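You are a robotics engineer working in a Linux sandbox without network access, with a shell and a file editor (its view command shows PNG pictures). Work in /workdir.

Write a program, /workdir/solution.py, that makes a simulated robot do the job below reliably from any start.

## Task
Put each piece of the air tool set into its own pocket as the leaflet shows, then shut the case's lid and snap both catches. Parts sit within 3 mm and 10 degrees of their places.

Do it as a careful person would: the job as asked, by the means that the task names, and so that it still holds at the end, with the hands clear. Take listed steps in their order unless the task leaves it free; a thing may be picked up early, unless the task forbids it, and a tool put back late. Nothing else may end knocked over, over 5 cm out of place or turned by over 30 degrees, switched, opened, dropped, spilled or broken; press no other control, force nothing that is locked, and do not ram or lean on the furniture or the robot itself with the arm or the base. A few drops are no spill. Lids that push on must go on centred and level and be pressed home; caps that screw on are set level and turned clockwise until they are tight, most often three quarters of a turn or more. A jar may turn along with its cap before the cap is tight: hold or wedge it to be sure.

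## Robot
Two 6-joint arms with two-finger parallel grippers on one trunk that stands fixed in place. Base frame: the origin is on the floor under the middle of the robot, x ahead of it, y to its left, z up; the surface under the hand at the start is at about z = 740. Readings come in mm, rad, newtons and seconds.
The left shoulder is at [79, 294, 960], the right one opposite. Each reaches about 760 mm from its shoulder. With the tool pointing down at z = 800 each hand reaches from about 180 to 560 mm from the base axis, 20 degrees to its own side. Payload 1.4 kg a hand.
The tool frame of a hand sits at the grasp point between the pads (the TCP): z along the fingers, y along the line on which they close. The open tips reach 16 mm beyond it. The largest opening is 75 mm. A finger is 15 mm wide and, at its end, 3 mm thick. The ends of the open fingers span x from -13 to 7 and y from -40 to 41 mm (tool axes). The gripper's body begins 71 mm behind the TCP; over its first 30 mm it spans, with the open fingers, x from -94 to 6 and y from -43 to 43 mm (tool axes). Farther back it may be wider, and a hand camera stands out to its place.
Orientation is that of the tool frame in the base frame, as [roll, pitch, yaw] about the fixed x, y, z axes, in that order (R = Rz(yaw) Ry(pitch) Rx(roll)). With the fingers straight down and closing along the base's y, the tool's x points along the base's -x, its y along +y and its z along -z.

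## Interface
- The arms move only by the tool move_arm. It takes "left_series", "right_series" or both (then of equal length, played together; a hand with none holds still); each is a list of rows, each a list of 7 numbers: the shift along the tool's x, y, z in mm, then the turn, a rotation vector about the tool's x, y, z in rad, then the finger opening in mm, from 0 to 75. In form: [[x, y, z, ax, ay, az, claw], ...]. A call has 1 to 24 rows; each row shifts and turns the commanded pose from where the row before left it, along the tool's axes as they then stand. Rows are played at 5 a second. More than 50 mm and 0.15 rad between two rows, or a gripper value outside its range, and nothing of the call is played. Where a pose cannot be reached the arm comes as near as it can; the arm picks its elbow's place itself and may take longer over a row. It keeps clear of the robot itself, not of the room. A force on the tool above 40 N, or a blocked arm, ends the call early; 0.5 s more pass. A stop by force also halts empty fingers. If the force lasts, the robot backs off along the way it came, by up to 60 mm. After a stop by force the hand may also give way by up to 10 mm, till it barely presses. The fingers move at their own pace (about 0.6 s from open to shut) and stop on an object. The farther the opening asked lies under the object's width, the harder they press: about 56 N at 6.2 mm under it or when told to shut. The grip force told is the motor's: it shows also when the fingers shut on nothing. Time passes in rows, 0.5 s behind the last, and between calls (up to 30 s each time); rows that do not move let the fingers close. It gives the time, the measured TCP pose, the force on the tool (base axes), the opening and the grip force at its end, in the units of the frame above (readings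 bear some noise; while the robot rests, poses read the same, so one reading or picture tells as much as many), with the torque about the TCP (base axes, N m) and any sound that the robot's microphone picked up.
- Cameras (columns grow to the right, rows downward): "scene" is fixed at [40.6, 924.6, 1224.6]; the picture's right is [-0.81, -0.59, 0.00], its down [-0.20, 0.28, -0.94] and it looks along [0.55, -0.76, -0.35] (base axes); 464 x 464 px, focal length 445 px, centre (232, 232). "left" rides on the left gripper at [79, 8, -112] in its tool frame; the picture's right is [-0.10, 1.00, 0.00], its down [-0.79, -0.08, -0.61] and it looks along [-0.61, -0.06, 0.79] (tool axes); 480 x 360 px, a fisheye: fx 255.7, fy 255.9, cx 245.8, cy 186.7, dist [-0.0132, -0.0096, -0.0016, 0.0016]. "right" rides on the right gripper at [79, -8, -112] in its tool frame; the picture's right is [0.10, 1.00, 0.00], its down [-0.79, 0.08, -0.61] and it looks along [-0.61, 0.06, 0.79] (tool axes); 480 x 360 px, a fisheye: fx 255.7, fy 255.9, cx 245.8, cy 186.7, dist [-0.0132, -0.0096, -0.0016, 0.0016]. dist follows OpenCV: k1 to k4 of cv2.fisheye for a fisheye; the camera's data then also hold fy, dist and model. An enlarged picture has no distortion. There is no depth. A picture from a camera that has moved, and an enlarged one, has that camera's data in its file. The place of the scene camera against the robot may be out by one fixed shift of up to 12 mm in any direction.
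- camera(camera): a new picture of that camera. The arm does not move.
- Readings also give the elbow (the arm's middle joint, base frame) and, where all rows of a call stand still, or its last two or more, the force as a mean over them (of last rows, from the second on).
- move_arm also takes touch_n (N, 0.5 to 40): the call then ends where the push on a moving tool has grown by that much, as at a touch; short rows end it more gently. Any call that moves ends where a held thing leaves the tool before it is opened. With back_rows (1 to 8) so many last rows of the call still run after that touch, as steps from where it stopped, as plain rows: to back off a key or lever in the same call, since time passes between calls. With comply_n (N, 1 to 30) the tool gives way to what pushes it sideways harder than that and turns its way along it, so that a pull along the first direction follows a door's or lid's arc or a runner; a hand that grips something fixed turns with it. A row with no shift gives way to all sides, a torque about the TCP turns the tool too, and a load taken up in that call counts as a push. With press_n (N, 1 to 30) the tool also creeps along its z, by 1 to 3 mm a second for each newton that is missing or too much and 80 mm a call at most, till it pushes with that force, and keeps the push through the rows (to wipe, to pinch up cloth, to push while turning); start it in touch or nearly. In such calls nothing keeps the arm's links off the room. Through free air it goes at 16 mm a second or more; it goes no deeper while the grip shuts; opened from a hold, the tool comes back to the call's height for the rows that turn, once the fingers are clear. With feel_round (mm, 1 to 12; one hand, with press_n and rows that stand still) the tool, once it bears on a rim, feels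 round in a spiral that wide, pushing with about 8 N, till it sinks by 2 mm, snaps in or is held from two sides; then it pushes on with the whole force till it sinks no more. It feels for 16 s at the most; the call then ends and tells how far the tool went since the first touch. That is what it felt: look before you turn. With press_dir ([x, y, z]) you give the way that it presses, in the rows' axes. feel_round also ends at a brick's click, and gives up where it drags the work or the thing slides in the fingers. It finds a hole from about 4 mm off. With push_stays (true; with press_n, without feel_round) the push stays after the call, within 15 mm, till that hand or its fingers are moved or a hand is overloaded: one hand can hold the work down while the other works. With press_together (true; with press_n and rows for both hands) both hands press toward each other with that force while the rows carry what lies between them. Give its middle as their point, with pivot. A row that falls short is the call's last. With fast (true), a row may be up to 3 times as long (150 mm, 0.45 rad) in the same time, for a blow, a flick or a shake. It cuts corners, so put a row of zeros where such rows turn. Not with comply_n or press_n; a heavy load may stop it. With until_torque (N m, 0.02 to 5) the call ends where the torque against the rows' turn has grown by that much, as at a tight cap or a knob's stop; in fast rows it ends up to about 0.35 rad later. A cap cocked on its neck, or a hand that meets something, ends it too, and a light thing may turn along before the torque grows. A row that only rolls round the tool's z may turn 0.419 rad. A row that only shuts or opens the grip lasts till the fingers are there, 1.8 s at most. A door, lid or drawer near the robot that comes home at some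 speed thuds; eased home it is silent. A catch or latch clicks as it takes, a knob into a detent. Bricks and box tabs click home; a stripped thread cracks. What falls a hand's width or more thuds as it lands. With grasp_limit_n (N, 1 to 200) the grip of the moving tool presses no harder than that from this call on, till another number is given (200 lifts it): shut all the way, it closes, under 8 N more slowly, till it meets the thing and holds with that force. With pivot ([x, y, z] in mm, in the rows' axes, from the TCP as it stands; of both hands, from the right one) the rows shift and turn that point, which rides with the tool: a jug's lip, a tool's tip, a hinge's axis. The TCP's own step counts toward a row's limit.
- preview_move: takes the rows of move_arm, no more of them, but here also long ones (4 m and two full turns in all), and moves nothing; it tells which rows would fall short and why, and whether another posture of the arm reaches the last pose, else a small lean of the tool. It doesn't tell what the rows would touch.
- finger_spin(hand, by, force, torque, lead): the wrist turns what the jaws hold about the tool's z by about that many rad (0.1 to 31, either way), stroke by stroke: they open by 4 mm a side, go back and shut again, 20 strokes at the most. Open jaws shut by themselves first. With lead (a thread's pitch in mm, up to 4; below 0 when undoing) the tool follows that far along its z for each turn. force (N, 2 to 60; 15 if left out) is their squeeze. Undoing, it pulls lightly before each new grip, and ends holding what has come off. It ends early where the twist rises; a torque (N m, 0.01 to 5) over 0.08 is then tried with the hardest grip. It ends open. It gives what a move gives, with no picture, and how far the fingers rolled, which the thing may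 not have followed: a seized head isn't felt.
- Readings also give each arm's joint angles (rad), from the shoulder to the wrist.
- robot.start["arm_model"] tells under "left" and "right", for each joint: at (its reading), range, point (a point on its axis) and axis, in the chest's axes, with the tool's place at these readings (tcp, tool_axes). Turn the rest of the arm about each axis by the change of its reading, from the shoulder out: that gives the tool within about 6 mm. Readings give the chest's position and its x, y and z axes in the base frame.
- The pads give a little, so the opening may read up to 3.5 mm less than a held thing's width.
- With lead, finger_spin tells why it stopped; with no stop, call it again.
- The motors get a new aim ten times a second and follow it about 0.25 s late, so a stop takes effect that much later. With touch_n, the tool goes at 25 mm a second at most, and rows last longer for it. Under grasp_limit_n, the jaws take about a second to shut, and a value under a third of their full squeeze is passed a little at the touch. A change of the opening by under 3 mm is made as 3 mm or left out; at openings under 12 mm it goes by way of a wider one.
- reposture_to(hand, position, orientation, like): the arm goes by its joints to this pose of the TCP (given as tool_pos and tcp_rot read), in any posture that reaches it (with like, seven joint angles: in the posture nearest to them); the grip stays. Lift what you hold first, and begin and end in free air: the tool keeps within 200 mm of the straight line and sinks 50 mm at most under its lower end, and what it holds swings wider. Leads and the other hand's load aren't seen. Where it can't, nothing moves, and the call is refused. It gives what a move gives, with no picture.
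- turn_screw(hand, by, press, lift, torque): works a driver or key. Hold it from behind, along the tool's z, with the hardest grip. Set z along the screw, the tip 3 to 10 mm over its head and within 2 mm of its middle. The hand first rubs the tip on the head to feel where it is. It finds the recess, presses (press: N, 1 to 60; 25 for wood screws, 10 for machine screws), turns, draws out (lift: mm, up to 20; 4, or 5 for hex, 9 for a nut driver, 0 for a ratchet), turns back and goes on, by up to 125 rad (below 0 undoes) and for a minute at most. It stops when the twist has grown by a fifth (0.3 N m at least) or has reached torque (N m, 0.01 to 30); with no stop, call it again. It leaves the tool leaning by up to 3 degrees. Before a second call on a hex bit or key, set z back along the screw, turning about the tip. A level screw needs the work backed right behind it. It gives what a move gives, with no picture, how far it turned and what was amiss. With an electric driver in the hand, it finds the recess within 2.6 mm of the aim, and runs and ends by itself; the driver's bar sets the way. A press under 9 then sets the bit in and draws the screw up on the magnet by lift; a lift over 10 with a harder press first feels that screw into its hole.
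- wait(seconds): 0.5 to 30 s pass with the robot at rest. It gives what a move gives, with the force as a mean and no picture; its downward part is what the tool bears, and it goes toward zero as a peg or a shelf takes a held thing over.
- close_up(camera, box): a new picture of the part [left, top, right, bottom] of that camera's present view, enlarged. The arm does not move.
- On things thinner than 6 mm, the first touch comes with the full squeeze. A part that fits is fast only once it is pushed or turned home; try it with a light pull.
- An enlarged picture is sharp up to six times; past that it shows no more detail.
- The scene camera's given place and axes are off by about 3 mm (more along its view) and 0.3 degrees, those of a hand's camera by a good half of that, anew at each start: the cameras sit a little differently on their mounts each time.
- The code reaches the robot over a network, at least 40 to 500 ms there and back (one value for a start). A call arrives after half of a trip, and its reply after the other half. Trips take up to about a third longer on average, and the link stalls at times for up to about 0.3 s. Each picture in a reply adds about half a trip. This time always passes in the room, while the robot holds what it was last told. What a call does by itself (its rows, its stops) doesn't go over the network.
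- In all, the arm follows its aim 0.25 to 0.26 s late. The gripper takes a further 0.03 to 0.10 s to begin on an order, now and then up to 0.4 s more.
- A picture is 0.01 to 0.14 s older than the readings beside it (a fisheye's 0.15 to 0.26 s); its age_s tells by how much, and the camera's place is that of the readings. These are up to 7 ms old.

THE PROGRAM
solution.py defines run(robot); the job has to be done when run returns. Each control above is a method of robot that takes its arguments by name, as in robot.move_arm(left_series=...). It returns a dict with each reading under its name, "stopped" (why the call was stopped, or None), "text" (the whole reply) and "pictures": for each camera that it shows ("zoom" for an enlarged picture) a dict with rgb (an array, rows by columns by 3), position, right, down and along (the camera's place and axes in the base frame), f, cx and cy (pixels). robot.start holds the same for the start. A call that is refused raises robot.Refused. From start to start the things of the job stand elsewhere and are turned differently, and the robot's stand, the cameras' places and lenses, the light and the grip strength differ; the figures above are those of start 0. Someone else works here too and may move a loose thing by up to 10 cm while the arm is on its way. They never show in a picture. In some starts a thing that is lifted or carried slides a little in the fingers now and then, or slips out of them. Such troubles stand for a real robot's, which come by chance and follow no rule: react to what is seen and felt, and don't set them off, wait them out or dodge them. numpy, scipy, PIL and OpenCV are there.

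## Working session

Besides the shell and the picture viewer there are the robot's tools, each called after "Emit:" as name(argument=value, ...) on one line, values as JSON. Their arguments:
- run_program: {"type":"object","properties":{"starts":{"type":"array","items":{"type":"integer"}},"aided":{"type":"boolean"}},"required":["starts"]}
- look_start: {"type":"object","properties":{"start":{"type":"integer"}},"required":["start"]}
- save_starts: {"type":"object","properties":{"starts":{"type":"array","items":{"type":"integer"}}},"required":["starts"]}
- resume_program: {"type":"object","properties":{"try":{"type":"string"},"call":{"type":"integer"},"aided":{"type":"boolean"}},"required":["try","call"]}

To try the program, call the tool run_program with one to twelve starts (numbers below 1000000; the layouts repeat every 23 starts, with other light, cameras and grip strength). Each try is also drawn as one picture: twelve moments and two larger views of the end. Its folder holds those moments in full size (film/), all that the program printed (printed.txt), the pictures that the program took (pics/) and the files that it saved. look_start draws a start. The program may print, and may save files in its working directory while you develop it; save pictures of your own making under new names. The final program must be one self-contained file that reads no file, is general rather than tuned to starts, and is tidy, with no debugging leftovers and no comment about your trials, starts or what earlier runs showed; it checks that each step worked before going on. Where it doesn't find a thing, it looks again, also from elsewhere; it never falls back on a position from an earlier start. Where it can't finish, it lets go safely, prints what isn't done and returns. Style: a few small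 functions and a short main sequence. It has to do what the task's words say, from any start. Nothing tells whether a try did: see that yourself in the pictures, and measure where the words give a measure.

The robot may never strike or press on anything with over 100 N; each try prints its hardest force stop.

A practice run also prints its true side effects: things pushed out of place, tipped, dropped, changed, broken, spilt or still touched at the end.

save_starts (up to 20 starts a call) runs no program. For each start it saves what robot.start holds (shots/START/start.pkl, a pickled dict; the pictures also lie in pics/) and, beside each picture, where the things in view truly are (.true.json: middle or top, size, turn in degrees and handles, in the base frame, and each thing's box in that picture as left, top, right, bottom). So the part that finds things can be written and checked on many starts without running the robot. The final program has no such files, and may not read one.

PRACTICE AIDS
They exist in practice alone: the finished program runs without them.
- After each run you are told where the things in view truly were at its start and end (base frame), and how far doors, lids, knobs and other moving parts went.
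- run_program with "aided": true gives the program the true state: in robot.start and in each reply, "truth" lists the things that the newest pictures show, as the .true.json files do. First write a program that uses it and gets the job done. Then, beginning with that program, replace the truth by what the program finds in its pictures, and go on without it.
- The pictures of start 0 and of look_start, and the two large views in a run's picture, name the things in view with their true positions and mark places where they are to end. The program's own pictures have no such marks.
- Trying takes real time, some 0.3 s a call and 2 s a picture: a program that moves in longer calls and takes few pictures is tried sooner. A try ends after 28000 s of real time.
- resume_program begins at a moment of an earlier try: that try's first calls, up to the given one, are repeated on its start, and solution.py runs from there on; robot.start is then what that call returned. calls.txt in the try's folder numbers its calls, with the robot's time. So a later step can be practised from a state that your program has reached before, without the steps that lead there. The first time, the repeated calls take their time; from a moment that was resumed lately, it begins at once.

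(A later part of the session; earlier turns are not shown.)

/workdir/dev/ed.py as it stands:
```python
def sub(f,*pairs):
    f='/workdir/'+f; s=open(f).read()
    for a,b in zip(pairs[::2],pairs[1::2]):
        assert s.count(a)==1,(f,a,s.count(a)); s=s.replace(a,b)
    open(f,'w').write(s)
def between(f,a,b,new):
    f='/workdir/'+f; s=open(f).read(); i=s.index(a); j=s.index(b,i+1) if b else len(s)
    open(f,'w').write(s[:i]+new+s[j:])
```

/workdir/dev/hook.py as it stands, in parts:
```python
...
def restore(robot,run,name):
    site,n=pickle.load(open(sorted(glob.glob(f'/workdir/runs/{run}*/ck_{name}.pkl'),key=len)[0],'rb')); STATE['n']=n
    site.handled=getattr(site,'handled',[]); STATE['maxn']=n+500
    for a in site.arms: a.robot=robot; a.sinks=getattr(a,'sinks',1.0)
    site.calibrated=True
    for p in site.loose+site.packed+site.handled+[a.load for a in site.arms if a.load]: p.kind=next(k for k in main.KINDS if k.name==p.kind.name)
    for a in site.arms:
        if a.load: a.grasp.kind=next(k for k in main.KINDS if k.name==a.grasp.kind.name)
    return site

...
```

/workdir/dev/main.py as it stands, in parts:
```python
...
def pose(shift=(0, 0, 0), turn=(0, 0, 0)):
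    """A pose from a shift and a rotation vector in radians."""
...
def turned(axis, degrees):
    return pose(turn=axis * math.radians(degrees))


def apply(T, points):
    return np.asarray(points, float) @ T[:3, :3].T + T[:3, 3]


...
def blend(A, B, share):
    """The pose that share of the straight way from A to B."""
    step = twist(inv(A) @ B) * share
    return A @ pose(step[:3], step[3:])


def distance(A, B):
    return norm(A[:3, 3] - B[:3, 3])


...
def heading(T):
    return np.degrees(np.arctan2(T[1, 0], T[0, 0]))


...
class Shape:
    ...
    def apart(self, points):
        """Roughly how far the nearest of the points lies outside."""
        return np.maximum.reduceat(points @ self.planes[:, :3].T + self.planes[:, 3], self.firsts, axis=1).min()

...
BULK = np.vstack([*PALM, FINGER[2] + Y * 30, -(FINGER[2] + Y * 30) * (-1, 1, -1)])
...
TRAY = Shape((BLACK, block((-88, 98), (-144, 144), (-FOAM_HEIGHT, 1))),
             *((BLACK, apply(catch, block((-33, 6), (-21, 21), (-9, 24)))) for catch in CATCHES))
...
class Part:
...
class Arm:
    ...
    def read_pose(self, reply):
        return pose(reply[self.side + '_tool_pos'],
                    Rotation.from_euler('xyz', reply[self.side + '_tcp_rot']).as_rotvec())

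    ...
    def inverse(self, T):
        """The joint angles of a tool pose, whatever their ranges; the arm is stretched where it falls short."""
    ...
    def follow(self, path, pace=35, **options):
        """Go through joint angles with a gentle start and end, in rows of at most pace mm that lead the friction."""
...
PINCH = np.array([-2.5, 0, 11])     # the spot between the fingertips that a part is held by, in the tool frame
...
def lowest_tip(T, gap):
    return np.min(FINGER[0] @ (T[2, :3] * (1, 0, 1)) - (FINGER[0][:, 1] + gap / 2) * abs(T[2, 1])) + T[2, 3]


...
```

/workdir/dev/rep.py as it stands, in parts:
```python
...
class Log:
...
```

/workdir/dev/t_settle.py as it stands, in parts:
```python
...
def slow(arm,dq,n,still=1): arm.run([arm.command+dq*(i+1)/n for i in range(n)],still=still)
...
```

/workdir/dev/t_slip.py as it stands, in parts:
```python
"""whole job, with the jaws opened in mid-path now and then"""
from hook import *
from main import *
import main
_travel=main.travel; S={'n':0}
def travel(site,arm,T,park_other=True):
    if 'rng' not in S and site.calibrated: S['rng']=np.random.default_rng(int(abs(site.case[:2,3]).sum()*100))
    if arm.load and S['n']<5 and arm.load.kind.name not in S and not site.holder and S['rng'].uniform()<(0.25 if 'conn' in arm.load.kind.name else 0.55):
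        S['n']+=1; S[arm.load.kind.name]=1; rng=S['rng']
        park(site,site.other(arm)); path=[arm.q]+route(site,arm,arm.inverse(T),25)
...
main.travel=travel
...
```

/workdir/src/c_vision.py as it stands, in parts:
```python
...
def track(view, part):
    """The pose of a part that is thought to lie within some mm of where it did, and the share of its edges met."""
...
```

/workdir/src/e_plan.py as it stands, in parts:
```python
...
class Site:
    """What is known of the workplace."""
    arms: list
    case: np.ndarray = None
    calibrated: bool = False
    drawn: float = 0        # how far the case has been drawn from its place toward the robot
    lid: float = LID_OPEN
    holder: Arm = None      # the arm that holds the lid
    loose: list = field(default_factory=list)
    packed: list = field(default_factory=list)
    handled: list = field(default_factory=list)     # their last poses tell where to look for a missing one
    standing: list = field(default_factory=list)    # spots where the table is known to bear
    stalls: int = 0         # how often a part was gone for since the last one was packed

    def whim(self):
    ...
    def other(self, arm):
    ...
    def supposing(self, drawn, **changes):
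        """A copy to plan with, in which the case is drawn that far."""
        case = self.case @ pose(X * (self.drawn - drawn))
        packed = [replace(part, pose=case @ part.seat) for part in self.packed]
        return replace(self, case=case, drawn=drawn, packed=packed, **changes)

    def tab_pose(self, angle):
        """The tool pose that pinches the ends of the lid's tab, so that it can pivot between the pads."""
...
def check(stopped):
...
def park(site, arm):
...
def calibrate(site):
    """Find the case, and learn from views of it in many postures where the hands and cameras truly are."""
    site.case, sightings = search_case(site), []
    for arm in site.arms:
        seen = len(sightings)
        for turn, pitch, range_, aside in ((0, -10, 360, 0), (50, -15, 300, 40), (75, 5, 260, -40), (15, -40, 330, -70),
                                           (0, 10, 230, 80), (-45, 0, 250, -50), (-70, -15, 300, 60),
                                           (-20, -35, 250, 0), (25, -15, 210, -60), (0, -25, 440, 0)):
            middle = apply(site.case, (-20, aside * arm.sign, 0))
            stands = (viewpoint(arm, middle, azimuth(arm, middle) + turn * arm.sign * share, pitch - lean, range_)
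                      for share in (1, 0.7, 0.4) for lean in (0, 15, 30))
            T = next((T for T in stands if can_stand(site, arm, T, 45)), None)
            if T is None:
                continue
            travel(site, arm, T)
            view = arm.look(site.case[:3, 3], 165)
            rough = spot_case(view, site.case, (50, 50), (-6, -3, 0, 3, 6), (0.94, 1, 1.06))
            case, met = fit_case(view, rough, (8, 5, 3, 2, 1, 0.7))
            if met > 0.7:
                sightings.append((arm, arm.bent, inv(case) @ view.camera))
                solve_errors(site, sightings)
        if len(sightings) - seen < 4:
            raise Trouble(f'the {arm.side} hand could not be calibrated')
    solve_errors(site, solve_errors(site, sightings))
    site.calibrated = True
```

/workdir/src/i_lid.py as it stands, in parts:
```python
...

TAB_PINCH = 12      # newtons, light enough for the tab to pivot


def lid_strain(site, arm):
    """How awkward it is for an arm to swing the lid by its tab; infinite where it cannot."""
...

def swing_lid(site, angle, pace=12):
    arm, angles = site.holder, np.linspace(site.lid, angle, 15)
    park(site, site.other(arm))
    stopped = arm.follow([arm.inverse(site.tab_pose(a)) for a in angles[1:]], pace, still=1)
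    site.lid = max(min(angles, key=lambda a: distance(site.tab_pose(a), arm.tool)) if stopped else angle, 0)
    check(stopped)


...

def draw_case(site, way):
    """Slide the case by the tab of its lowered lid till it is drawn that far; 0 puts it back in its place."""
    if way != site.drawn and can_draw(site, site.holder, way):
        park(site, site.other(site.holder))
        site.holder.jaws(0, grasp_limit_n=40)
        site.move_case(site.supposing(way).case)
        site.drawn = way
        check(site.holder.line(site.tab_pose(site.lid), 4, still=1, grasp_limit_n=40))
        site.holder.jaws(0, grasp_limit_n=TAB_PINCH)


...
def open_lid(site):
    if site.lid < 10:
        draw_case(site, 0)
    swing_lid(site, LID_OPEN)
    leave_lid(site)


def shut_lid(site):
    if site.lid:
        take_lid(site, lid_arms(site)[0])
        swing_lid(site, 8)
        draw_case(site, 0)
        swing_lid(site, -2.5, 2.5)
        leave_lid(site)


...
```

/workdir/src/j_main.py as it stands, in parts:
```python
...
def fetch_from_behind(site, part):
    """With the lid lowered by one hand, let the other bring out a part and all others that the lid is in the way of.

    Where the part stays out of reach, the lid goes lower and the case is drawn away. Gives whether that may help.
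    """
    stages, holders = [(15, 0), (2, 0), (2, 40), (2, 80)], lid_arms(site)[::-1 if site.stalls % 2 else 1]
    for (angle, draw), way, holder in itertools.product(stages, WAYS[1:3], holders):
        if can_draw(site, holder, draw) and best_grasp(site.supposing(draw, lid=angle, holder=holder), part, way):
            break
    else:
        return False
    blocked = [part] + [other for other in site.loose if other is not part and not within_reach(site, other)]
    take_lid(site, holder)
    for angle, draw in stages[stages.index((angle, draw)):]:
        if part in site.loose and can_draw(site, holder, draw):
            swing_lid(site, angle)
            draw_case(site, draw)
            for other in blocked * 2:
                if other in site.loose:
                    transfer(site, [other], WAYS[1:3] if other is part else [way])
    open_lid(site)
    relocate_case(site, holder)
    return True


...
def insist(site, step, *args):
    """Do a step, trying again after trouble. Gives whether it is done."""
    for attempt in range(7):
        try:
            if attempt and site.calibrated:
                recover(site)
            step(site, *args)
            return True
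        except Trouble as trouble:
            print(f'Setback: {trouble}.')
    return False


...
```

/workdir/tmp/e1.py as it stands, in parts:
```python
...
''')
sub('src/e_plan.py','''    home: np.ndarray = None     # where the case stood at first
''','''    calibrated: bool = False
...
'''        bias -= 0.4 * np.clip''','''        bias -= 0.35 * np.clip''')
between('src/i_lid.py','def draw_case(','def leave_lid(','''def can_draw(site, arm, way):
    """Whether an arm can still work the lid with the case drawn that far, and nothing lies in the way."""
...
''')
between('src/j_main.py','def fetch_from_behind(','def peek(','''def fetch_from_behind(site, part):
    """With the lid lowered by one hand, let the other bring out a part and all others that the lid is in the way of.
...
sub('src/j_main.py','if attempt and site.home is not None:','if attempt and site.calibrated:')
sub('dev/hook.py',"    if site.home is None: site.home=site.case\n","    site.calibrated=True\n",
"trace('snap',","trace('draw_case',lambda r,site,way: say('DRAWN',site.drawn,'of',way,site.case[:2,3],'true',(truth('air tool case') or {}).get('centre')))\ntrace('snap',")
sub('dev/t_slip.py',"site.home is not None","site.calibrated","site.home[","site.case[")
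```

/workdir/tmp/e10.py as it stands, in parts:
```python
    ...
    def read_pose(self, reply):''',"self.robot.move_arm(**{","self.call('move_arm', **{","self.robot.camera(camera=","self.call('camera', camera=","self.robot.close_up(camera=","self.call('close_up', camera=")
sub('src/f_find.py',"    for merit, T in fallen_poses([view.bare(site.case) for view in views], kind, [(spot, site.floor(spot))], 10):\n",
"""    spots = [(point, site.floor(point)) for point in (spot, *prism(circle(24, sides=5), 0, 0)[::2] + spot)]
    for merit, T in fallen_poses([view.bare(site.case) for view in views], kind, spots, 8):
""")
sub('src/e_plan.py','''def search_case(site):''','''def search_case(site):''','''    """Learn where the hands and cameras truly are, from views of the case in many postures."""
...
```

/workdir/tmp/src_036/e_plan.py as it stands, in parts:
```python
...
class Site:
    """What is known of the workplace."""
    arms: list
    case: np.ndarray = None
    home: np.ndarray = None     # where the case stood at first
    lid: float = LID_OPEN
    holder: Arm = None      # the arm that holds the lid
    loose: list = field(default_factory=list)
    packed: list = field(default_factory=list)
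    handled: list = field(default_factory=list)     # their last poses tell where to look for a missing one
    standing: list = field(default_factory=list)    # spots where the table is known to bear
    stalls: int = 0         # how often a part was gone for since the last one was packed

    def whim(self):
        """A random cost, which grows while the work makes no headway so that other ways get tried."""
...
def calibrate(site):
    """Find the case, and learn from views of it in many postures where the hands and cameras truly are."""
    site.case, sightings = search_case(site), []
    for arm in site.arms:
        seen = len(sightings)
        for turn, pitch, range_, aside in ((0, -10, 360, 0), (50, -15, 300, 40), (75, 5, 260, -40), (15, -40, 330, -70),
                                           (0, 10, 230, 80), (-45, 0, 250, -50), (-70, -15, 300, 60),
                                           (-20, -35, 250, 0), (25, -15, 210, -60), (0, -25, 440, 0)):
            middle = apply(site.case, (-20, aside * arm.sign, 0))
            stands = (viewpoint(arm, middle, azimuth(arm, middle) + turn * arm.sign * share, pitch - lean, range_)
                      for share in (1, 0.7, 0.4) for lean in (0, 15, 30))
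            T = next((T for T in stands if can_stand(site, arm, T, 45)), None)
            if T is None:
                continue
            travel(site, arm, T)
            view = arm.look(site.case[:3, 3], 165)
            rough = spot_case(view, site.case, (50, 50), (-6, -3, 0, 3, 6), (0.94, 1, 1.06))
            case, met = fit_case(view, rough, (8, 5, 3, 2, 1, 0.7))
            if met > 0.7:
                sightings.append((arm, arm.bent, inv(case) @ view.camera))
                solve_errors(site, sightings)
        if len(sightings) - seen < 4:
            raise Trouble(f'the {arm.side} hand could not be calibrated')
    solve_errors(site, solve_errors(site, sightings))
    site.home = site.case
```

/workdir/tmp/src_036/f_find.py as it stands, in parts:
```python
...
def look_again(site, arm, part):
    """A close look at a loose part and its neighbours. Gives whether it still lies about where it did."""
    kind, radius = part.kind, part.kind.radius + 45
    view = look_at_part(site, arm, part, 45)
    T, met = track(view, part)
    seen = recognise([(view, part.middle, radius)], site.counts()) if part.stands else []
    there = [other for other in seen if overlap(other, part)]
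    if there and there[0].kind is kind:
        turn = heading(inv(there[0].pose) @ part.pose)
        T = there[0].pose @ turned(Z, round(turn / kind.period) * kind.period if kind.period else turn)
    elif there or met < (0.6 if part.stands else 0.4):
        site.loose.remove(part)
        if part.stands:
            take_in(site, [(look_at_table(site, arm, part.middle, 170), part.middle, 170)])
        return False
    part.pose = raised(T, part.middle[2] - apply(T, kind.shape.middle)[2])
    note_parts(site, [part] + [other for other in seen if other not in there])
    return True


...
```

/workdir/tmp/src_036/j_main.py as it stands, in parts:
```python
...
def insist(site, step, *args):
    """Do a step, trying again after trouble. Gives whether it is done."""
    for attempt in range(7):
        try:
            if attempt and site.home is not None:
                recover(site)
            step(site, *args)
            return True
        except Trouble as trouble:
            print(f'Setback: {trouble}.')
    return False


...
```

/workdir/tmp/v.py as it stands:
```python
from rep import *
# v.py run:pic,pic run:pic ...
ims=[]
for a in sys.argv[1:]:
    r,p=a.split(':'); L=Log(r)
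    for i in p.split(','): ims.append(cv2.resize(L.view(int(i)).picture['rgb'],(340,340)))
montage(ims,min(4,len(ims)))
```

```bash
cd /workdir; sed -n 291,370p src/c_vision.py; export OMP_NUM_THREADS=1 OPENBLAS_NUM_THREADS=1; cat > tmp/l1.py <<'E'
from rep import *
import glob
rows=[]
for d in sorted(glob.glob('/workdir/runs/03[36]_*')):
    if not os.path.exists(d+'/log.pkl'): continue
    L=Log(d.split('/')[-1]); log=L.log
    for i,e in enumerate(log):
        if e['kind']=='look' and e['tag']=='look_at_table' and i+2<len(log) and log[i+1]['kind']=='fit' and log[i+1]['caller']=='<genexpr>':
            F=[]
            for f in log[i+1:]:
                if f['kind']!='fit': break
                F.append(f)
            tr=max(F[:2],key=lambda f:f['met']); idn=[f for f in F[2:] if f['name']==tr['name'] and np.linalg.norm(f['T'][:3,3]-tr['T'][:3,3])<25]
            if len(F)>2:
                b=max(idn,key=lambda f:f['met']) if idn else None
                T=e['tool']; p=round(np.degrees(np.arctan2(T[2,0],-T[2,2])))
                if b is None or abs(b['met']-tr['met'])>0.2 or np.linalg.norm(b['T'][:2,3]-tr['T'][:2,3])>3.5:
                    print(d[-11:],e['n'],tr['name'],'pitch',p,'track',round(tr['met'],2),tr['T'][:3,3],'id',b and round(b['met'],2),b and b['T'][:3,3]-tr['T'][:3,3],b and round(heading(np.linalg.inv(b['T'])@tr['T'])))
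                rows.append(1)
print(len(rows))
E
./py tmp/l1.py | cut -c1-140
```

```text
                ranked.append((rank, Part(kind, raised(seen, T[2, 3] - seen[2, 3]))))
    for _, part in sorted(ranked, key=merit_of, reverse=True):
        if sum(p.kind is part.kind for p in known) < counts[part.kind] and not any(overlap(part, p) for p in known):
            known.append(part)
    return known[len(parts):]


def recognise(looks, counts, known=()):
    """The known parts and the others in looks, each a (view, centre, reach). A find is blanked out to show more."""
    parts = list(known)
    while looks:
        kinds = [kind for kind in KINDS if sum(part.kind is kind for part in parts) < counts[kind]]
        new = identify([found for look in looks for found in candidates(*look, kinds)], parts, counts)
        looks = [look for look in looks if kinds and any(norm(part.middle - look[1]) < 1.4 * look[2] for part in new)]
        for view, _, _ in looks:
            view.screens += [(part.kind.shape, part.pose) for part in new]
        parts += new
    return parts


def agreed(views, shape, poses, play):
    """The best (score, pose) in all views together, moved to where their lines of sight to it meet."""
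    found = max(zip(*(matches(view, shape, poses, play) for view in views)), key=lambda row: sum(map(merit_of, row)))
    middles = [apply(T, shape.middle) for _, T in found]
    rays = [unit(middle - view.eye) for view, middle in zip(views, middles)]
    trusts = [1.001 * np.eye(3) - np.outer(ray, ray) for ray in rays]
    meeting = np.linalg.solve(sum(trusts), sum(trust @ middle for trust, middle in zip(trusts, middles)))
    return np.mean([score for score, _ in found]), pose(meeting - middles[0]) @ found[0][1]


def settle(views, kind, T):
    """Turn and shift a pose any way until it suits the views best. Gives (merit, pose)."""
    shape, mets = kind.shape, []
    score, T = agreed(views, shape, [T], 22)
    for step in (20, 20, 10, 10):
        turns = [swivelled(shape, T, axis, angle) for axis in (X, Y, Z) for angle in (-step, step)]
        score, T = agreed(views, shape, [T] + turns, 8)
    for view in views:
        seen, met = fit(view, shape, T, (3, 3, 3, 5, 5, 5), SPANS)
        T, mets = pose(apply(T, shape.middle) - apply(seen, shape.middle)) @ seen, mets + [met]
    roll = np.degrees(np.arctan2(T[2, 0], T[2, 2])) if kind.rolls else 0
    return score + np.mean(mets), swivelled(shape, T, T[:3, 1], roll)


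def shows_through(view, case, shape, T):
    """The share of the foam's edges that show although a shape at that pose would hide them."""
    sides = np.array([apply(case, FOAM_EDGES[0] + way * FOAM_EDGES[2]) for way in (1.5, -1.5)])
    hidden = shape.cast(apply(inv(T), view.eye), apply(inv(T), sides.reshape(-1, 3)))[1] < 1
    sides = sides[:, hidden.reshape(2, -1).all(0)]
    cols, rows = view.project(sides[:, view.shows(sides[0], 9)]).round().astype(int).transpose(2, 0, 1)
    foam, pocket = view.rgb[..., 1].take(rows * view.size[0] + cols, mode='clip')
    return np.sum((foam > 0.8 * view.wood[1]) & (pocket < 0.7 * foam)) / (len(foam) + 5)


def fallen_poses(views, case, kind, spots, tries):
    """How a part may lie in any posture near the spots, each a (point, floor), as (merit, pose), the best first.

    Of the rough matches, no more than tries in one place are followed up.
    """
    bare, found, chosen = [view.bare(case) for view in views], [], []
    doubt = lambda T: np.mean([shows_through(view, case, kind.shape, T) for view in views])
    for view, (spot, floor) in itertools.product(bare, spots):
        leanings = [turned(X, angle) for angle in (30, 60, 120) if floor > TABLE and kind.period <= 60]
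        found += [best_heading(view, kind, stance, spot, floor) for stance in kind.stances + leanings]
    found = [(score - 0.4 * doubt(T), Part(kind, T)) for score, T in found if score > 0.15]
    for _, part in sorted(found, key=merit_of, reverse=True):
        if sum(norm(part.middle - other.middle) < 25 for other in chosen) < tries:
            chosen.append(part)
    settled = [settle(bare, kind, part.pose) for part in chosen[:16]]
    return sorted(((merit - 0.7 * doubt(T), T) for merit, T in settled), key=merit_of, reverse=True)


def shows_seated(view, part, case):
    """The share of a packed part's edges that show where they belong."""
    view = View(view.picture, view.camera, view.screens + [(TRAY, case)])
    slack = (1, 1, 0.005, 0.01, 0.01, 1 if part.kind.period else 0.01)
    seen, met = fit(view, part.kind.shape, part.pose, slack, (2, 1.2, 0.8, 0.5))
    return met if distance(seen, part.pose) < 3 else 0.0
033_start10 168 blow gun pitch -53 track 0.93 [618.4 105.1 735.6] id 0.45 [-8.1  9.   2. ] 0
033_start11 72 straight connector pitch -15 track 0.01 [485.3 513.8 735. ] id None None None
036_start24 225 blow gun pitch -37 track 0.84 [617.6 348.8 739. ] id 0.57 [-1.9 -2.  -0.9] -1
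036_start24 386 dial gauge pitch -57 track 0.91 [687.   24.5 732.9] id None None None
036_start24 417 dial gauge pitch -58 track 0.94 [683.7  23.  732.8] id 0.49 [-11.6 -10.8   4. ] -11
036_start24 419 dial gauge pitch -54 track 0.85 [681.6  22.6 732.1] id 0.44 [-13.4 -10.7   4.5] -10
036_start24 437 dial gauge pitch -58 track 0.91 [684.3  23.  732.2] id 0.49 [-12.7 -12.3   3.6] -10
036_start24 455 dial gauge pitch -57 track 0.91 [686.8  25.3 732.7] id 0.45 [-11.6 -11.    3.7] -8
036_start24 475 dial gauge pitch -58 track 0.91 [683.7  23.4 732.7] id 0.49 [-11.3 -10.8   3.8] -10
036_start24 493 dial gauge pitch -58 track 0.91 [683.2  22.8 732.6] id 0.51 [-11.5 -10.9   3.5] -10
036_start24 511 dial gauge pitch -58 track 0.92 [683.   23.1 732.5] id 0.53 [-11.9 -11.7   3.4] -11
036_start24 531 dial gauge pitch -58 track 0.93 [685.4  24.4 732.7] id 0.51 [-11.1 -10.5   3.4] -10
036_start24 549 dial gauge pitch -58 track 0.91 [682.2  23.4 732.5] id 0.5 [-11.8 -11.9   4. ] -11
036_start24 570 dial gauge pitch -57 track 0.91 [684.5  23.4 732.7] id 0.51 [-11.3 -10.7   3.8] -10
036_start24 572 dial gauge pitch -55 track 0.92 [680.1  22.8 729.5] id None None None
036_start24 590 dial gauge pitch -58 track 0.92 [683.1  22.8 732.6] id 0.52 [-11.9 -11.3   3.6] -11
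036_start24 610 dial gauge pitch -56 track 0.91 [688.  24. 733.] id 0.51 [-10.9  -9.7   3.3] -10
036_start24 612 dial gauge pitch -57 track 0.57 [677.4  17.6 733.1] id 0.49 [-4.7 -5.4  1.9] -1
036_start26 244 steel nipple pitch -44 track 0.85 [608.8 -80.7 736.2] id 0.79 [-0.7 -3.8  1.7] -3
036_start32 540 hex reducer pitch -55 track 0.95 [ 727.4 -114.8  733. ] id 0.72 [-3.9 -2.4  1.8] 0
036_start32 564 hex reducer pitch -52 track 0.95 [ 729.  -113.6  734. ] id 0.52 [-9.4 -6.1  2.8] 1
036_start33 140 blow gun pitch -44 track 0.88 [620.1 110.9 736.6] id 0.5 [-4.8  4.3  0.5] 1
036_start34 155 blow gun pitch -15 track 0.81 [506.8 307.  738.9] id 0.51 [ 0.2 -2.3  0.5] -2
036_start39 352 tape roll pitch 0 track 0.0 [ 313.3 -271.9  740.2] id None None None
036_start45 70 straight connector pitch -37 track 0.96 [617.9 468.9 735.7] id 0.56 [-8.3  1.4  5.3] 4
036_start45 318 tape roll pitch -56 track 0.86 [661.9 -24.3 734. ] id 0.41 [ -5.8 -11.9   3.8] 0
287
```

```bash
cd /workdir; export OMP_NUM_THREADS=1 OPENBLAS_NUM_THREADS=1; cat > tmp/e2.py <<'E'
from ed import *
sub('src/e_plan.py','''    calibrated: bool = False
    drawn: float = 0        # how far the case has been drawn from its place toward the robot
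''','''    home: np.ndarray = None     # where the case stood at first
    drawn: float = 0        # how far it has been drawn from there toward the robot
''','''        case = self.case @ pose(X * (self.drawn - drawn))
''','''        case = self.case if drawn == self.drawn else self.home @ pose(X * -drawn)
''','''    site.calibrated = True
''','''    site.home = site.case
''')
sub('src/j_main.py','if attempt and site.calibrated:','if attempt and site.home is not None:')
sub('dev/hook.py',"    site.calibrated=True\n","    if site.home is None: site.home=site.case\n")
sub('dev/t_slip.py',"site.calibrated","site.home is not None")
between('src/i_lid.py','def swing_lid(','def draw_case(','''def swing_lid(site, angle):
    """Swing the held lid to an angle; the last of its way down is slow."""
    if angle < AJAR < site.lid:
        swing_lid(site, AJAR)
    arm, angles = site.holder, np.linspace(site.lid, angle, 15)
    park(site, site.other(arm))
    stopped = arm.follow([arm.inverse(site.tab_pose(a)) for a in angles[1:]], 2.5 if angle < AJAR else 12, still=1)
    site.lid = max(min(angles, key=lambda a: distance(site.tab_pose(a), arm.tool)) if stopped else angle, 0)
    check(stopped)


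def can_draw(site, arm, way):
    """Whether an arm can still work the lid with the case drawn that far, and nothing lies in the way."""
    trial = site.supposing(way)
    passed = [blend(site.case, trial.case, step / 8) for step in range(1, 9)]
    return way == site.drawn or (
        trial.case[0, 3] > 400 and lid_strain(trial, arm) < np.inf
        and all(TRAY.apart(apply(inv(case) @ part.pose, part.kind.skin)) > 3 for case in passed for part in site.loose))


''')
sub('src/i_lid.py','''TAB_PINCH = 12      # newtons, light enough for the tab to pivot
''','''TAB_PINCH = 12      # newtons, light enough for the tab to pivot
AJAR = 8            # degrees
''','''    if site.lid < 10:
''','''    if site.lid <= AJAR:
''','''        swing_lid(site, 8)
''','''        swing_lid(site, AJAR)
''','swing_lid(site, -2.5, 2.5)','swing_lid(site, -2.5)')
sub('src/f_find.py','''        T = there[0].pose @ turned(Z, round(turn / kind.period) * kind.period if kind.period else turn)
''','''        anew = there[0].pose @ turned(Z, round(turn / kind.period) * kind.period if kind.period else turn)
        T = max((T, met), track(view, Part(kind, anew)), key=lambda entry: entry[1])[0]
''')
sub('src/j_main.py','''            swing_lid(site, angle)
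            draw_case''','''            if angle != site.lid:
                swing_lid(site, angle)
            draw_case''')
E
./py tmp/e2.py; python3 build.py dev t_draw; grep -n "key=lambda entry: entry\[1\]" src/*.py | cut -c1-150
```

```text
1941 lines
src/c_vision.py:243:    return max((fit(view, shape, guess, slack, SPANS) for guess in guesses), key=lambda entry: entry[1])
src/f_find.py:68:        T = max((T, met), track(view, Part(kind, anew)), key=lambda entry: entry[1])[0]
src/h_handle.py:25:            held, met = max((held, met), found, key=lambda entry: entry[1])
```

Emit:
resume_program(try="036_start24", call=372, aided=true)

```text
start 24: the program ran to its end; ended at 1889 s after 403 calls; force stops 0; side effects: none; picture: runs/039_start24/film.png
truly, at the start (base frame, mm): blow gun middle [652.0, 335.0, 751.0], turned 128.0 degrees; dial gauge middle [663.0, -10.0, 752.0], turned -78.0 degrees; thread tape roll middle [521.0, -217.0, 749.0], turned -163.0 degrees; tire chuck middle [369.0, 268.0, 749.0], turned -107.0 degrees; quick coupler middle [625.0, -122.0, 762.0], turned 101.0 degrees; hex reducer middle [561.0, -404.0, 755.0], turned -12.0 degrees; quick coupler middle [622.0, -395.0, 762.0], turned -26.0 degrees; hex reducer middle [346.0, -238.0, 755.0], turned 37.0 degrees; steel nipple middle [605.0, -195.0, 760.0], turned -5.0 degrees; steel nipple middle [354.0, 47.0, 760.0], turned 75.0 degrees; steel nipple middle [373.0, -100.0, 760.0], turned -105.0 degrees; tee connector middle [652.0, 494.0, 748.0], turned -143.0 degrees; elbow connector middle [446.0, 402.0, 748.0], turned -1.0 degrees; straight connector middle [492.0, 334.0, 748.0], turned -88.0 degrees; left case catch middle [396.0, 135.0, 757.0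], turned to 60.0 degrees (shut 0.0, open 60.0); air tool case middle [502.0, 50.0, 752.0], turned -90.0 degrees
truly, at the end (base frame, mm): blow gun middle [513.0, 128.0, 766.0], turned -86.0 degrees; dial gauge middle [525.0, 27.0, 766.0], turned -85.0 degrees; thread tape roll middle [540.0, -36.0, 767.0], turned -125.0 degrees; tire chuck middle [419.0, 131.0, 768.0], turned -86.0 degrees; quick coupler middle [625.0, -122.0, 762.0], turned 101.0 degrees; hex reducer middle [561.0, -404.0, 755.0], turned -12.0 degrees; quick coupler middle [622.0, -395.0, 762.0], turned -26.0 degrees; hex reducer middle [346.0, -238.0, 755.0], turned 37.0 degrees; steel nipple middle [427.0, 25.0, 774.0], turned 34.0 degrees; steel nipple middle [466.0, 28.0, 774.0], turned 37.0 degrees; steel nipple middle [444.0, 58.0, 774.0], turned -19.0 degrees; tee connector middle [503.0, 105.0, 767.0], turned -86.0 degrees; elbow connector middle [460.0, 97.0, 767.0], turned -86.0 degrees; straight connector middle [452.0, 159.0, 768.0], turned -86.0 degrees; air tool case middle [485.0, 62.0, 752.0], turned -86.0 degrees; clear case lid middle [633.0, 72.0, 843.0], turned to 108.0 degrees (shut 0.0, open 108.0)
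truly, parts that move: left case catch turns from 0 (shut) to 60 (open) degrees: 60 at the start, 60 to 60 on the way, 60 at the end; clear case lid turns from 0 (shut) to 108 (open) degrees: 108 at the start, 0 to 108 on the way, 108 at the end; right case catch turns from 0 (shut) to 60 (open) degrees: 60 at the start, 60 to 60 on the way, 60 at the end
>> Setback: the jaws missed the dial gauge.
>> Setback: an arm was stopped: stopped in row 13 (right hand): the held thing left the tool; the commanded pose is now the measured one.
>> Setback: an arm was stopped: stopped in row 16 (right hand): the held thing left the tool; the commanded pose is now the measured one.
>> Setback: the jaws missed the tab of the lid.
real 1013.43 cpu 194.48 calls 775 pics 57
```

```bash
cd /workdir; export OMP_NUM_THREADS=1 OPENBLAS_NUM_THREADS=1; W=170 X="case met" ./n 039_start24 372 800 | grep -v -e SWING -e "of 40"| cut -c1-110 | sed 's/true None//'
```

```text
[375] RELOCATE pic 1 left met 0.98 [509.6 77.4] 3.00
[388] DRAWN 80 of 80 [430.1 72.5] 
[391] again pic 2 dial gauge (array([ 5.8, -7. , 0. ]), 0)
[391] PICK dial gauge right [673.4 21.2 752.1] z0 -0.05 yaw 45 pitch -54 tilt 1 w 50 t 783.20
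[399] reply: stopped in row 1 (right hand): the held thing left the tool; the commanded pose is now the measur
[401] >> Setback: the jaws missed the dial gauge.
[408] DRAWN 0 of 0 [510. 76.7] true [498.0, 42.0, 752.0]
[416] RELOCATE pic 4 right met 0.97 [512.5 71.3] 3.20
[429] DRAWN 80 of 80 [430.1 72.5] true [451.0, 43.0, 752.0]
[433] DRAWN 0 of 0 [510. 76.7] true [480.0, 51.0, 752.0]
[434] reply: stopped in row 13 (right hand): the held thing left the tool; the commanded pose is now the measu
[434] >> Setback: an arm was stopped: stopped in row 13 (right hand): the held thing left the tool; the comman
[436] reply: None ['heard: thud']
[438] RELOCATE pic 5 right met 0.84 [492.5 79.3] 4.90
[441] RELOCATE pic 6 left met 0.89 [493. 79.3] 4.86
[444] DRAWN 0 of 0 [493. 79.3] 
[452] RELOCATE pic 7 right met 0.99 [493.5 79.8] 4.73
[465] DRAWN 80 of 80 [430.1 72.5] true [451.0, 51.0, 752.0]
[469] DRAWN 0 of 0 [510. 76.7] true [472.0, 58.0, 752.0]
[475] RELOCATE pic 8 right met 0.99 [494.7 86.3] 5.75
[478] RELOCATE pic 9 left met 0.98 [496.2 86.5] 5.50
[484] DRAWN 0 of 0 [496.2 86.5] true [488.0, 60.0, 752.0]
[491] DRAWN 80 of 80 [430.1 72.5] true [453.0, 54.0, 752.0]
[494] again pic 10 dial gauge (array([ 5.7, 10.5, 0. ]), -1)
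[496] again pic 11 dial gauge (array([2.9, 6.7, 0. ]), -1)
[502] DRAWN 0 of 0 [510. 76.7] true [481.0, 47.0, 752.0]
[508] RELOCATE pic 12 left met 0.94 [498.2 71.6] 1.82
[511] RELOCATE pic 13 right met 0.97 [499.5 71.1] 1.91
[524] DRAWN 80 of 80 [430.1 72.5] true [449.0, 45.0, 752.0]
[528] DRAWN 0 of 0 [510. 76.7] true [470.0, 52.0, 752.0]
[534] RELOCATE pic 14 right met 0.97 [494.7 81.5] 4.69
[536] RELOCATE pic 15 right met 0.96 [494.9 81. ] 4.70
[549] DRAWN 80 of 80 [430.1 72.5] true [453.0, 53.0, 752.0]
[553] DRAWN 0 of 0 [510. 76.7] true [469.0, 57.0, 752.0]
[554] reply: stopped in row 16 (right hand): the held thing left the tool; the commanded pose is now the measu
[554] >> Setback: an arm was stopped: stopped in row 16 (right hand): the held thing left the tool; the comman
[556] reply: None ['heard: thud']
[558] RELOCATE pic 16 right met 0.74 [488.8 83.5] 5.99
[561] RELOCATE pic 17 left met 0.89 [489.2 83.2] 5.98
[564] DRAWN 0 of 0 [489.2 83.2] 
[572] RELOCATE pic 18 right met 0.95 [490.2 84.6] 5.85
[585] DRAWN 80 of 80 [430.1 72.5] true [447.0, 54.0, 752.0]
[589] DRAWN 0 of 0 [510. 76.7] true [470.0, 61.0, 752.0]
[595] RELOCATE pic 19 right met 0.96 [493.3 87.6] 6.83
[597] RELOCATE pic 20 right met 0.95 [493.7 87.4] 6.85
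[610] DRAWN 80 of 80 [430.1 72.5] true [450.0, 57.0, 752.0]
[614] DRAWN 0 of 0 [510. 76.7] true [470.0, 63.0, 752.0]
[620] RELOCATE pic 21 right met 0.96 [492.2 89.4] 6.76
[622] RELOCATE pic 22 right met 0.96 [493.1 89.5] 6.62
[627] >> Setback: the jaws missed the tab of the lid.
[629] RELOCATE pic 23 right met 0.94 [492.6 89.9] 6.66
[631] RELOCATE pic 24 right met 0.94 [492.6 89.1] 6.70
[644] DRAWN 80 of 80 [430.1 72.5] true [451.0, 58.0, 752.0]
[648] DRAWN 0 of 0 [510. 76.7] true [473.0, 65.0, 752.0]
[654] RELOCATE pic 25 right met 0.96 [494.3 90.4] 6.78
[656] RELOCATE pic 26 right met 0.97 [495.6 90.2] 6.64
[669] reply: stopped in row 3 (right hand): the held thing left the tool; the commanded pose is now the measur
[669] DRAWN 80 of 80 [430.1 72.5] true [452.0, 59.0, 752.0]
[673] DRAWN 0 of 0 [510. 76.7] true [466.0, 62.0, 752.0]
[678] reply: None ['heard: thud']
[680] RELOCATE pic 28 right met 0.77 [484.6 85.5] 3.87
[684] again pic 29 dial gauge (array([-2.3, 3.4, 0. ]), 3)
[688] RELOCATE pic 30 right met 0.78 [486.1 86.1] 3.84
[699] DRAWN 80 of 80 [430.1 72.5] true [445.0, 56.0, 752.0]
[702] again pic 31 dial gauge (array([-1.3, -0. , 0. ]), 15)
[702] PICK dial gauge left [678.4 41.8 752.1] z0 -0.03 yaw -38 pitch -59 tilt 1 w 50 t 1746.80
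[710] load pic 33 met 0.84 n 1 gap 47.10 grip [ 4.9 -1.5 0.3 -5.8 -1.7 -3.4]
[710] SET DOWN [503. 370.6] 90.00 tilt 0
[712] load pic 34 met 0.93 n 2 gap 47.10 grip [ 4.9 -1.5 0.3 -5.8 -1.7 -3.4]
[720] DRAWN 0 of 0 [510. 76.7] true [466.0, 62.0, 752.0]
[726] RELOCATE pic 35 right met 0.93 [491.3 88.5] 6.82
[730] again pic 37 dial gauge False
[732] again pic 38 dial gauge (array([0.1, 1.1, 0. ]), -2)
[732] PICK dial gauge left [459.5 426.8 752. ] z0 -0.03 yaw 37 pitch -28 tilt 0 w 50 t 1819.10
[739] load pic 40 met 0.83 n 1 gap 48.10 grip [-0.1 0.4 -2.8 1.7 0.1 3.6]
[739] INSERT yaw -49 pitch -28 q [0.43, 0.94, 1.28, 0.47, 1.37, -0.38] z -7.56
[741] load pic 41 met 0.78 n 2 gap 48.10 grip [-0.1 0.4 -2.8 1.7 0.1 3.6]
[745] load pic 43 met 0.75 n 2 gap 48.10 grip [ 0.1 0.4 -3.2 1.7 0.1 3.6]
[749] load pic 45 met 0.76 n 2 gap 48.10 grip [ 0.2 0.4 -3.4 1.7 0.1 3.6]
[753] load pic 47 met 0.82 n 2 gap 48.10 grip [ 0.5 0.4 -4. 1.7 0.1 3.6]
[759] load pic 50 met 0.80 n 2 gap 48.10 grip [ 0.5 0.4 -4. 1.7 0.1 3.6]
[765] load pic 53 met 0.77 n 2 gap 48.10 grip [ 0.5 0.4 -4. 1.7 0.1 3.6]
[775] SEATED pic 57 dial gauge met 0.85 [-1.1 0.2 0.3] mid [ 35.2 -37.8 2.5] TRUE [ 40. -35. 2.] yaw 5 tilt 0 
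[775] real 1013.43 cpu 194.48 calls 775 pics 57
```

```bash
cd /workdir; export OMP_NUM_THREADS=1 OPENBLAS_NUM_THREADS=1; cat > tmp/mv2.py <<'E'
from rep import *
L=Log(sys.argv[1]); a,b=map(int,sys.argv[2:4])
for e in L.log:
    if e['kind']=='move' and a<=e['n']<=b:
        side='left' if 'left_series' in e['kw'] else 'right'; S=np.array(e['kw'][side+'_series']); r=e['r']
        T={t['name']:t for t in r.get('truth') or []}; c=T.get('air tool case',{}).get('centre'); l=T.get('clear case lid',{}).get('centre'); g=T.get(sys.argv[4],{}).get('centre') if len(sys.argv)>4 else ''
        print(e['n'],side[0],len(S),'d',S[:,:3].sum(0).round(),'pos',np.round(r[side+'_tool_pos']),'F',np.round(r[side+'_force']),'gap',r[side+'_finger_gap'],round(r[side+'_grip_force']),c,g,(r['stopped'] or '')[:20])
    if e['kind']=='look' and a<=e['n']<=b: print(e['n'],'look',e['pic'],e['tag'])
E
./py tmp/mv2.py 039_start24 378 409 "dial gauge"; ./py tmp/mv2.py 039_start24 421 436
```

```text
378 l 3 d [0. 0. 0.] pos [655.  50. 955.] F [-4.  2.  0.] gap 49.8 10 [501.0, 50.0, 752.0] [663.0, -10.0, 752.0] 
379 l 24 d [ 150.    3. -193.] pos [416.  44. 872.] F [-1.  0.  5.] gap 49.9 10 None [663.0, -10.0, 752.0] 
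380 l 7 d [54.  4. 12.] pos [397.  45. 817.] F [-3.  1.  3.] gap 49.9 10 None [663.0, -10.0, 752.0] 
381 l 12 d [18.  1.  9.] pos [394.  45. 798.] F [-3.  0.  2.] gap 49.9 10 None [663.0, -10.0, 752.0] 
382 l 3 d [0. 0. 0.] pos [394.  45. 798.] F [-3.  2.  1.] gap 49.7 36 None [663.0, -10.0, 752.0] 
383 l 15 d [ 21.  -7. -35.] pos [373.  40. 810.] F [ 7. -1. -3.] gap 49.7 36 None [663.0, -10.0, 752.0] 
384 l 3 d [0. 0. 0.] pos [372.  40. 810.] F [ 7. -0. -4.] gap 49.9 12 None [663.0, -10.0, 752.0] 
385 l 3 d [0. 0. 0.] pos [372.  40. 810.] F [ 7.  0. -3.] gap 49.5 40 None [663.0, -10.0, 752.0] 
386 l 24 d [ 21.   0. -19.] pos [356.  35. 816.] F [ 6.  0. -2.] gap 49.7 41 None [663.0, -10.0, 752.0] 
387 l 6 d [ 9.  1. -3.] pos [351.  35. 815.] F [ 6. -0. -2.] gap 49.7 41 None [663.0, -10.0, 752.0] 
388 l 3 d [0. 0. 0.] pos [344.  35. 812.] F [ 6. -0. -2.] gap 49.9 12 None [663.0, -10.0, 752.0] 
389 r 24 d [-399.  509.  371.] pos [ 687. -131.  841.] F [1. 0. 1.] gap 74.8 0 None [663.0, -10.0, 752.0] 
390 r 11 d [-13. 112.  74.] pos [676.  -3. 806.] F [-1. -1.  1.] gap 74.8 0 None [663.0, -10.0, 752.0] 
391 look 2 look_at_table
392 r 10 d [ 13. -16.   3.] pos [682. -17. 791.] F [4. 1. 0.] gap 62.8 0 [448.0, 47.0, 752.0] [663.0, -10.0, 752.0] 
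393 look 3 look_at_table
394 r 24 d [20.  5. 25.] pos [685. -11. 757.] F [-1. -1.  0.] gap 62.8 0 [448.0, 47.0, 752.0] [663.0, -10.0, 752.0] 
395 r 1 d [0. 0. 0.] pos [685. -11. 757.] F [-0. -1.  0.] gap 62.8 0 [448.0, 47.0, 752.0] [663.0, -10.0, 752.0] 
396 r 17 d [1. 5. 1.] pos [680.  -9. 745.] F [ 5.  2. -2.] gap 62.8 0 [447.0, 47.0, 752.0] [663.0, -10.0, 752.0] 
397 r 24 d [-5. -7. -6.] pos [680. -13. 743.] F [ 3.  2. -3.] gap 62.8 0 [446.0, 47.0, 752.0] [663.0, -10.0, 752.0] 
398 r 1 d [0. 0. 0.] pos [680. -13. 743.] F [ 3.  2. -2.] gap 62.8 0 [446.0, 47.0, 752.0] [663.0, -10.0, 752.0] 
399 r 3 d [0. 0. 0.] pos [685. -10. 754.] F [-2. -1.  1.] gap 11.1 37 [445.0, 47.0, 752.0] [675.0, 1.0, 752.0] stopped in row 1 (ri
400 r 3 d [0. 0. 0.] pos [684. -11. 755.] F [-6. -3.  2.] gap 63.1 0 [445.0, 47.0, 752.0] [675.0, 1.0, 752.0] 
401 r 5 d [-34.  -6. -30.] pos [683. -14. 795.] F [-8. -2.  2.] gap 63.1 0 [445.0, 47.0, 752.0] [675.0, 1.0, 752.0] 
402 r 9 d [-39.   1. -38.] pos [688. -14. 878.] F [-4. -2.  2.] gap 63.1 0 [445.0, 47.0, 752.0] [675.0, 1.0, 752.0] 
403 r 24 d [ 346. -533. -413.] pos [ 265. -516. 1002.] F [ 2. -1. -1.] gap 63.1 0 [445.0, 47.0, 752.0] [675.0, 1.0, 752.0] 
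404 r 5 d [ 93. -40. -12.] pos [ 166. -482.  995.] F [-0.  2. -5.] gap 63.1 0 [445.0, 47.0, 752.0] [675.0, 1.0, 752.0] 
405 l 3 d [0. 0. 0.] pos [341.  36. 810.] F [ 0.  0. -1.] gap 49.7 42 [445.0, 47.0, 752.0] [675.0, 1.0, 752.0] 
406 l 24 d [-52.   8.  52.] pos [389.  42. 792.] F [-6. -1.  3.] gap 49.7 42 [495.0, 43.0, 752.0] [675.0, 1.0, 752.0] 
407 l 3 d [-1.  0.  2.] pos [391.  43. 792.] F [-7. -0.  4.] gap 49.7 42 [498.0, 42.0, 752.0] [675.0, 1.0, 752.0] 
408 l 3 d [0. 0. 0.] pos [391.  42. 792.] F [-6. -0.  4.] gap 49.9 12 [498.0, 42.0, 752.0] [675.0, 1.0, 752.0] 
409 l 24 d [-225.  -16.   88.] pos [570.  45. 972.] F [-6.  0. -3.] gap 49.8 12 [500.0, 44.0, 753.0] [675.0, 1.0, 752.0] 
421 r 7 d [51.  2. 13.] pos [410.  37. 807.] F [-3. -2.  1.] gap 49.9 10 [504.0, 46.0, 752.0]  
422 r 12 d [17.  1.  9.] pos [408.  37. 791.] F [-2. -2.  1.] gap 49.9 10 [504.0, 46.0, 752.0]  
423 r 3 d [0. 0. 0.] pos [408.  37. 791.] F [-4. -1.  1.] gap 49.7 36 [504.0, 46.0, 752.0]  
424 r 14 d [ 20.  11. -40.] pos [386.  41. 800.] F [ 8.  4. -3.] gap 49.7 36 [485.0, 44.0, 752.0]  
425 r 3 d [0. 0. 0.] pos [386.  41. 799.] F [ 6.  2. -3.] gap 49.7 11 [485.0, 44.0, 752.0]  
426 r 3 d [0. 0. 0.] pos [386.  41. 799.] F [ 6.  1. -3.] gap 49.7 42 [485.0, 44.0, 752.0]  
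427 r 24 d [ 23.  -2. -19.] pos [363.  40. 805.] F [ 4. -2. -2.] gap 49.5 41 [460.0, 43.0, 752.0]  
428 r 6 d [10. -1. -2.] pos [356.  40. 804.] F [ 5. -0. -0.] gap 49.5 41 [452.0, 43.0, 752.0]  
429 r 3 d [0. 0. 0.] pos [354.  40. 804.] F [ 4. -2. -1.] gap 49.7 12 [451.0, 43.0, 752.0]  
430 r 3 d [0. 0. 0.] pos [353.  40. 804.] F [ 3. -5. -1.] gap 49.5 41 [450.0, 43.0, 752.0]  
431 r 24 d [-52.  -6.  54.] pos [365.  37. 790.] F [-14.  -1.  14.] gap 50.1 44 [455.0, 44.0, 752.0]  
432 r 4 d [-2. -0.  4.] pos [388.  39. 787.] F [-9. -3.  7.] gap 49.3 40 [480.0, 51.0, 752.0]  
433 r 3 d [0. 0. 0.] pos [389.  39. 786.] F [-8. -1.  5.] gap 49.7 13 [480.0, 51.0, 752.0]  
434 r 24 d [-220.   -6.   67.] pos [435.  45. 878.] F [1. 4. 1.] gap 40.2 0 [483.0, 52.0, 752.0]  stopped in row 13 (r
435 r 3 d [0. 0. 0.] pos [433.  37. 876.] F [-2.  0.  1.] gap 74.8 0 [484.0, 53.0, 752.0]  
436 r 7 d [  4.  -9. -39.] pos [403.  37. 889.] F [ 2.  4. -1.] gap 75.0 0 [484.0, 53.0, 752.0]  
```

```bash
cd /workdir; export OMP_NUM_THREADS=1 OPENBLAS_NUM_THREADS=1; cat > tmp/p1.py <<'E'
from rep import *
import main
from main import *
L=Log('039_start24'); site,_=pickle.load(open('runs/039_start24/ck_372.pkl','rb')); arm=site.arms[1]
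for e in L.log:
    if 391<=e.get('n',0)<=401:
        if e['kind']=='fit': print('   fit',e['caller'],e['T'][:3,3],round(e['met'],2))
        if e['kind']=='look': print('look',e['tool'][:3,3],'pinch',apply(e['tool'],PINCH),'cmd-mot',np.degrees(e['command']-e['motors']).round(2).tolist())
        if e['kind']=='move':
            arm.motors=arm.inverse(arm.read_pose(e['r'])); arm.play=np.zeros(6); T=arm.tool
            print(e['n'],'pinch',apply(T,PINCH),'tip',round(lowest_tip(T,0),1),'belly',apply(T,BULK)[:,2].min().round(1),'q',arm.motors.round(3).tolist())
E
./py tmp/p1.py; ./py tmp/v.py 039_start24:2,3,31,33
```

```text
look [672.2  25.  808.6] pinch [679.7  32.3 804.4] cmd-mot [0.14, 0.9, 0.2, -0.81, -0.28, -0.15]
   fit <genexpr> [684.2  39.7 736.5] 0.13
   fit <genexpr> [683.6  23.9 732.9] 0.83
   fit identify [676.2  13.4 736.9] 0.44
392 pinch [685.7  20.6 788.8] tip 780.0 belly 783.0 q [0.376, 1.4, 0.518, 0.364, 1.291, -0.258]
look [677.7  15.  793.7] pinch [685.   22.3 789.3] cmd-mot [-0.05, 0.43, 0.36, -0.38, -0.23, -0.17]
   fit <genexpr> [687.8  27.6 737.9] 0.18
   fit <genexpr> [685.9  25.2 732.9] 0.87
394 pinch [687.6  26.3 755.2] tip 746.4 belly 748.5 q [0.382, 1.547, 0.354, 0.376, 1.289, -0.262]
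395 pinch [687.6  26.3 755.2] tip 746.4 belly 748.5 q [0.382, 1.547, 0.354, 0.376, 1.289, -0.262]
396 pinch [682.8  28.1 743. ] tip 734.2 belly 738.0 q [0.386, 1.551, 0.387, 0.352, 1.285, -0.255]
397 pinch [682.7  23.6 740.6] tip 731.8 belly 738.7 q [0.381, 1.621, 0.24, 0.447, 1.286, -0.265]
398 pinch [682.7  23.6 740.6] tip 731.8 belly 738.7 q [0.381, 1.621, 0.24, 0.447, 1.286, -0.265]
399 pinch [687.5  26.6 751.5] tip 742.7 belly 744.6 q [0.382, 1.56, 0.343, 0.373, 1.285, -0.263]
400 pinch [687.   26.1 753.2] tip 744.4 belly 746.3 q [0.381, 1.534, 0.39, 0.352, 1.283, -0.265]
401 pinch [686.8  22.7 792.9] tip 784.1 belly 788.0 q [0.378, 1.453, 0.391, 0.445, 1.288, -0.262]
(340, 1360, 3)
```

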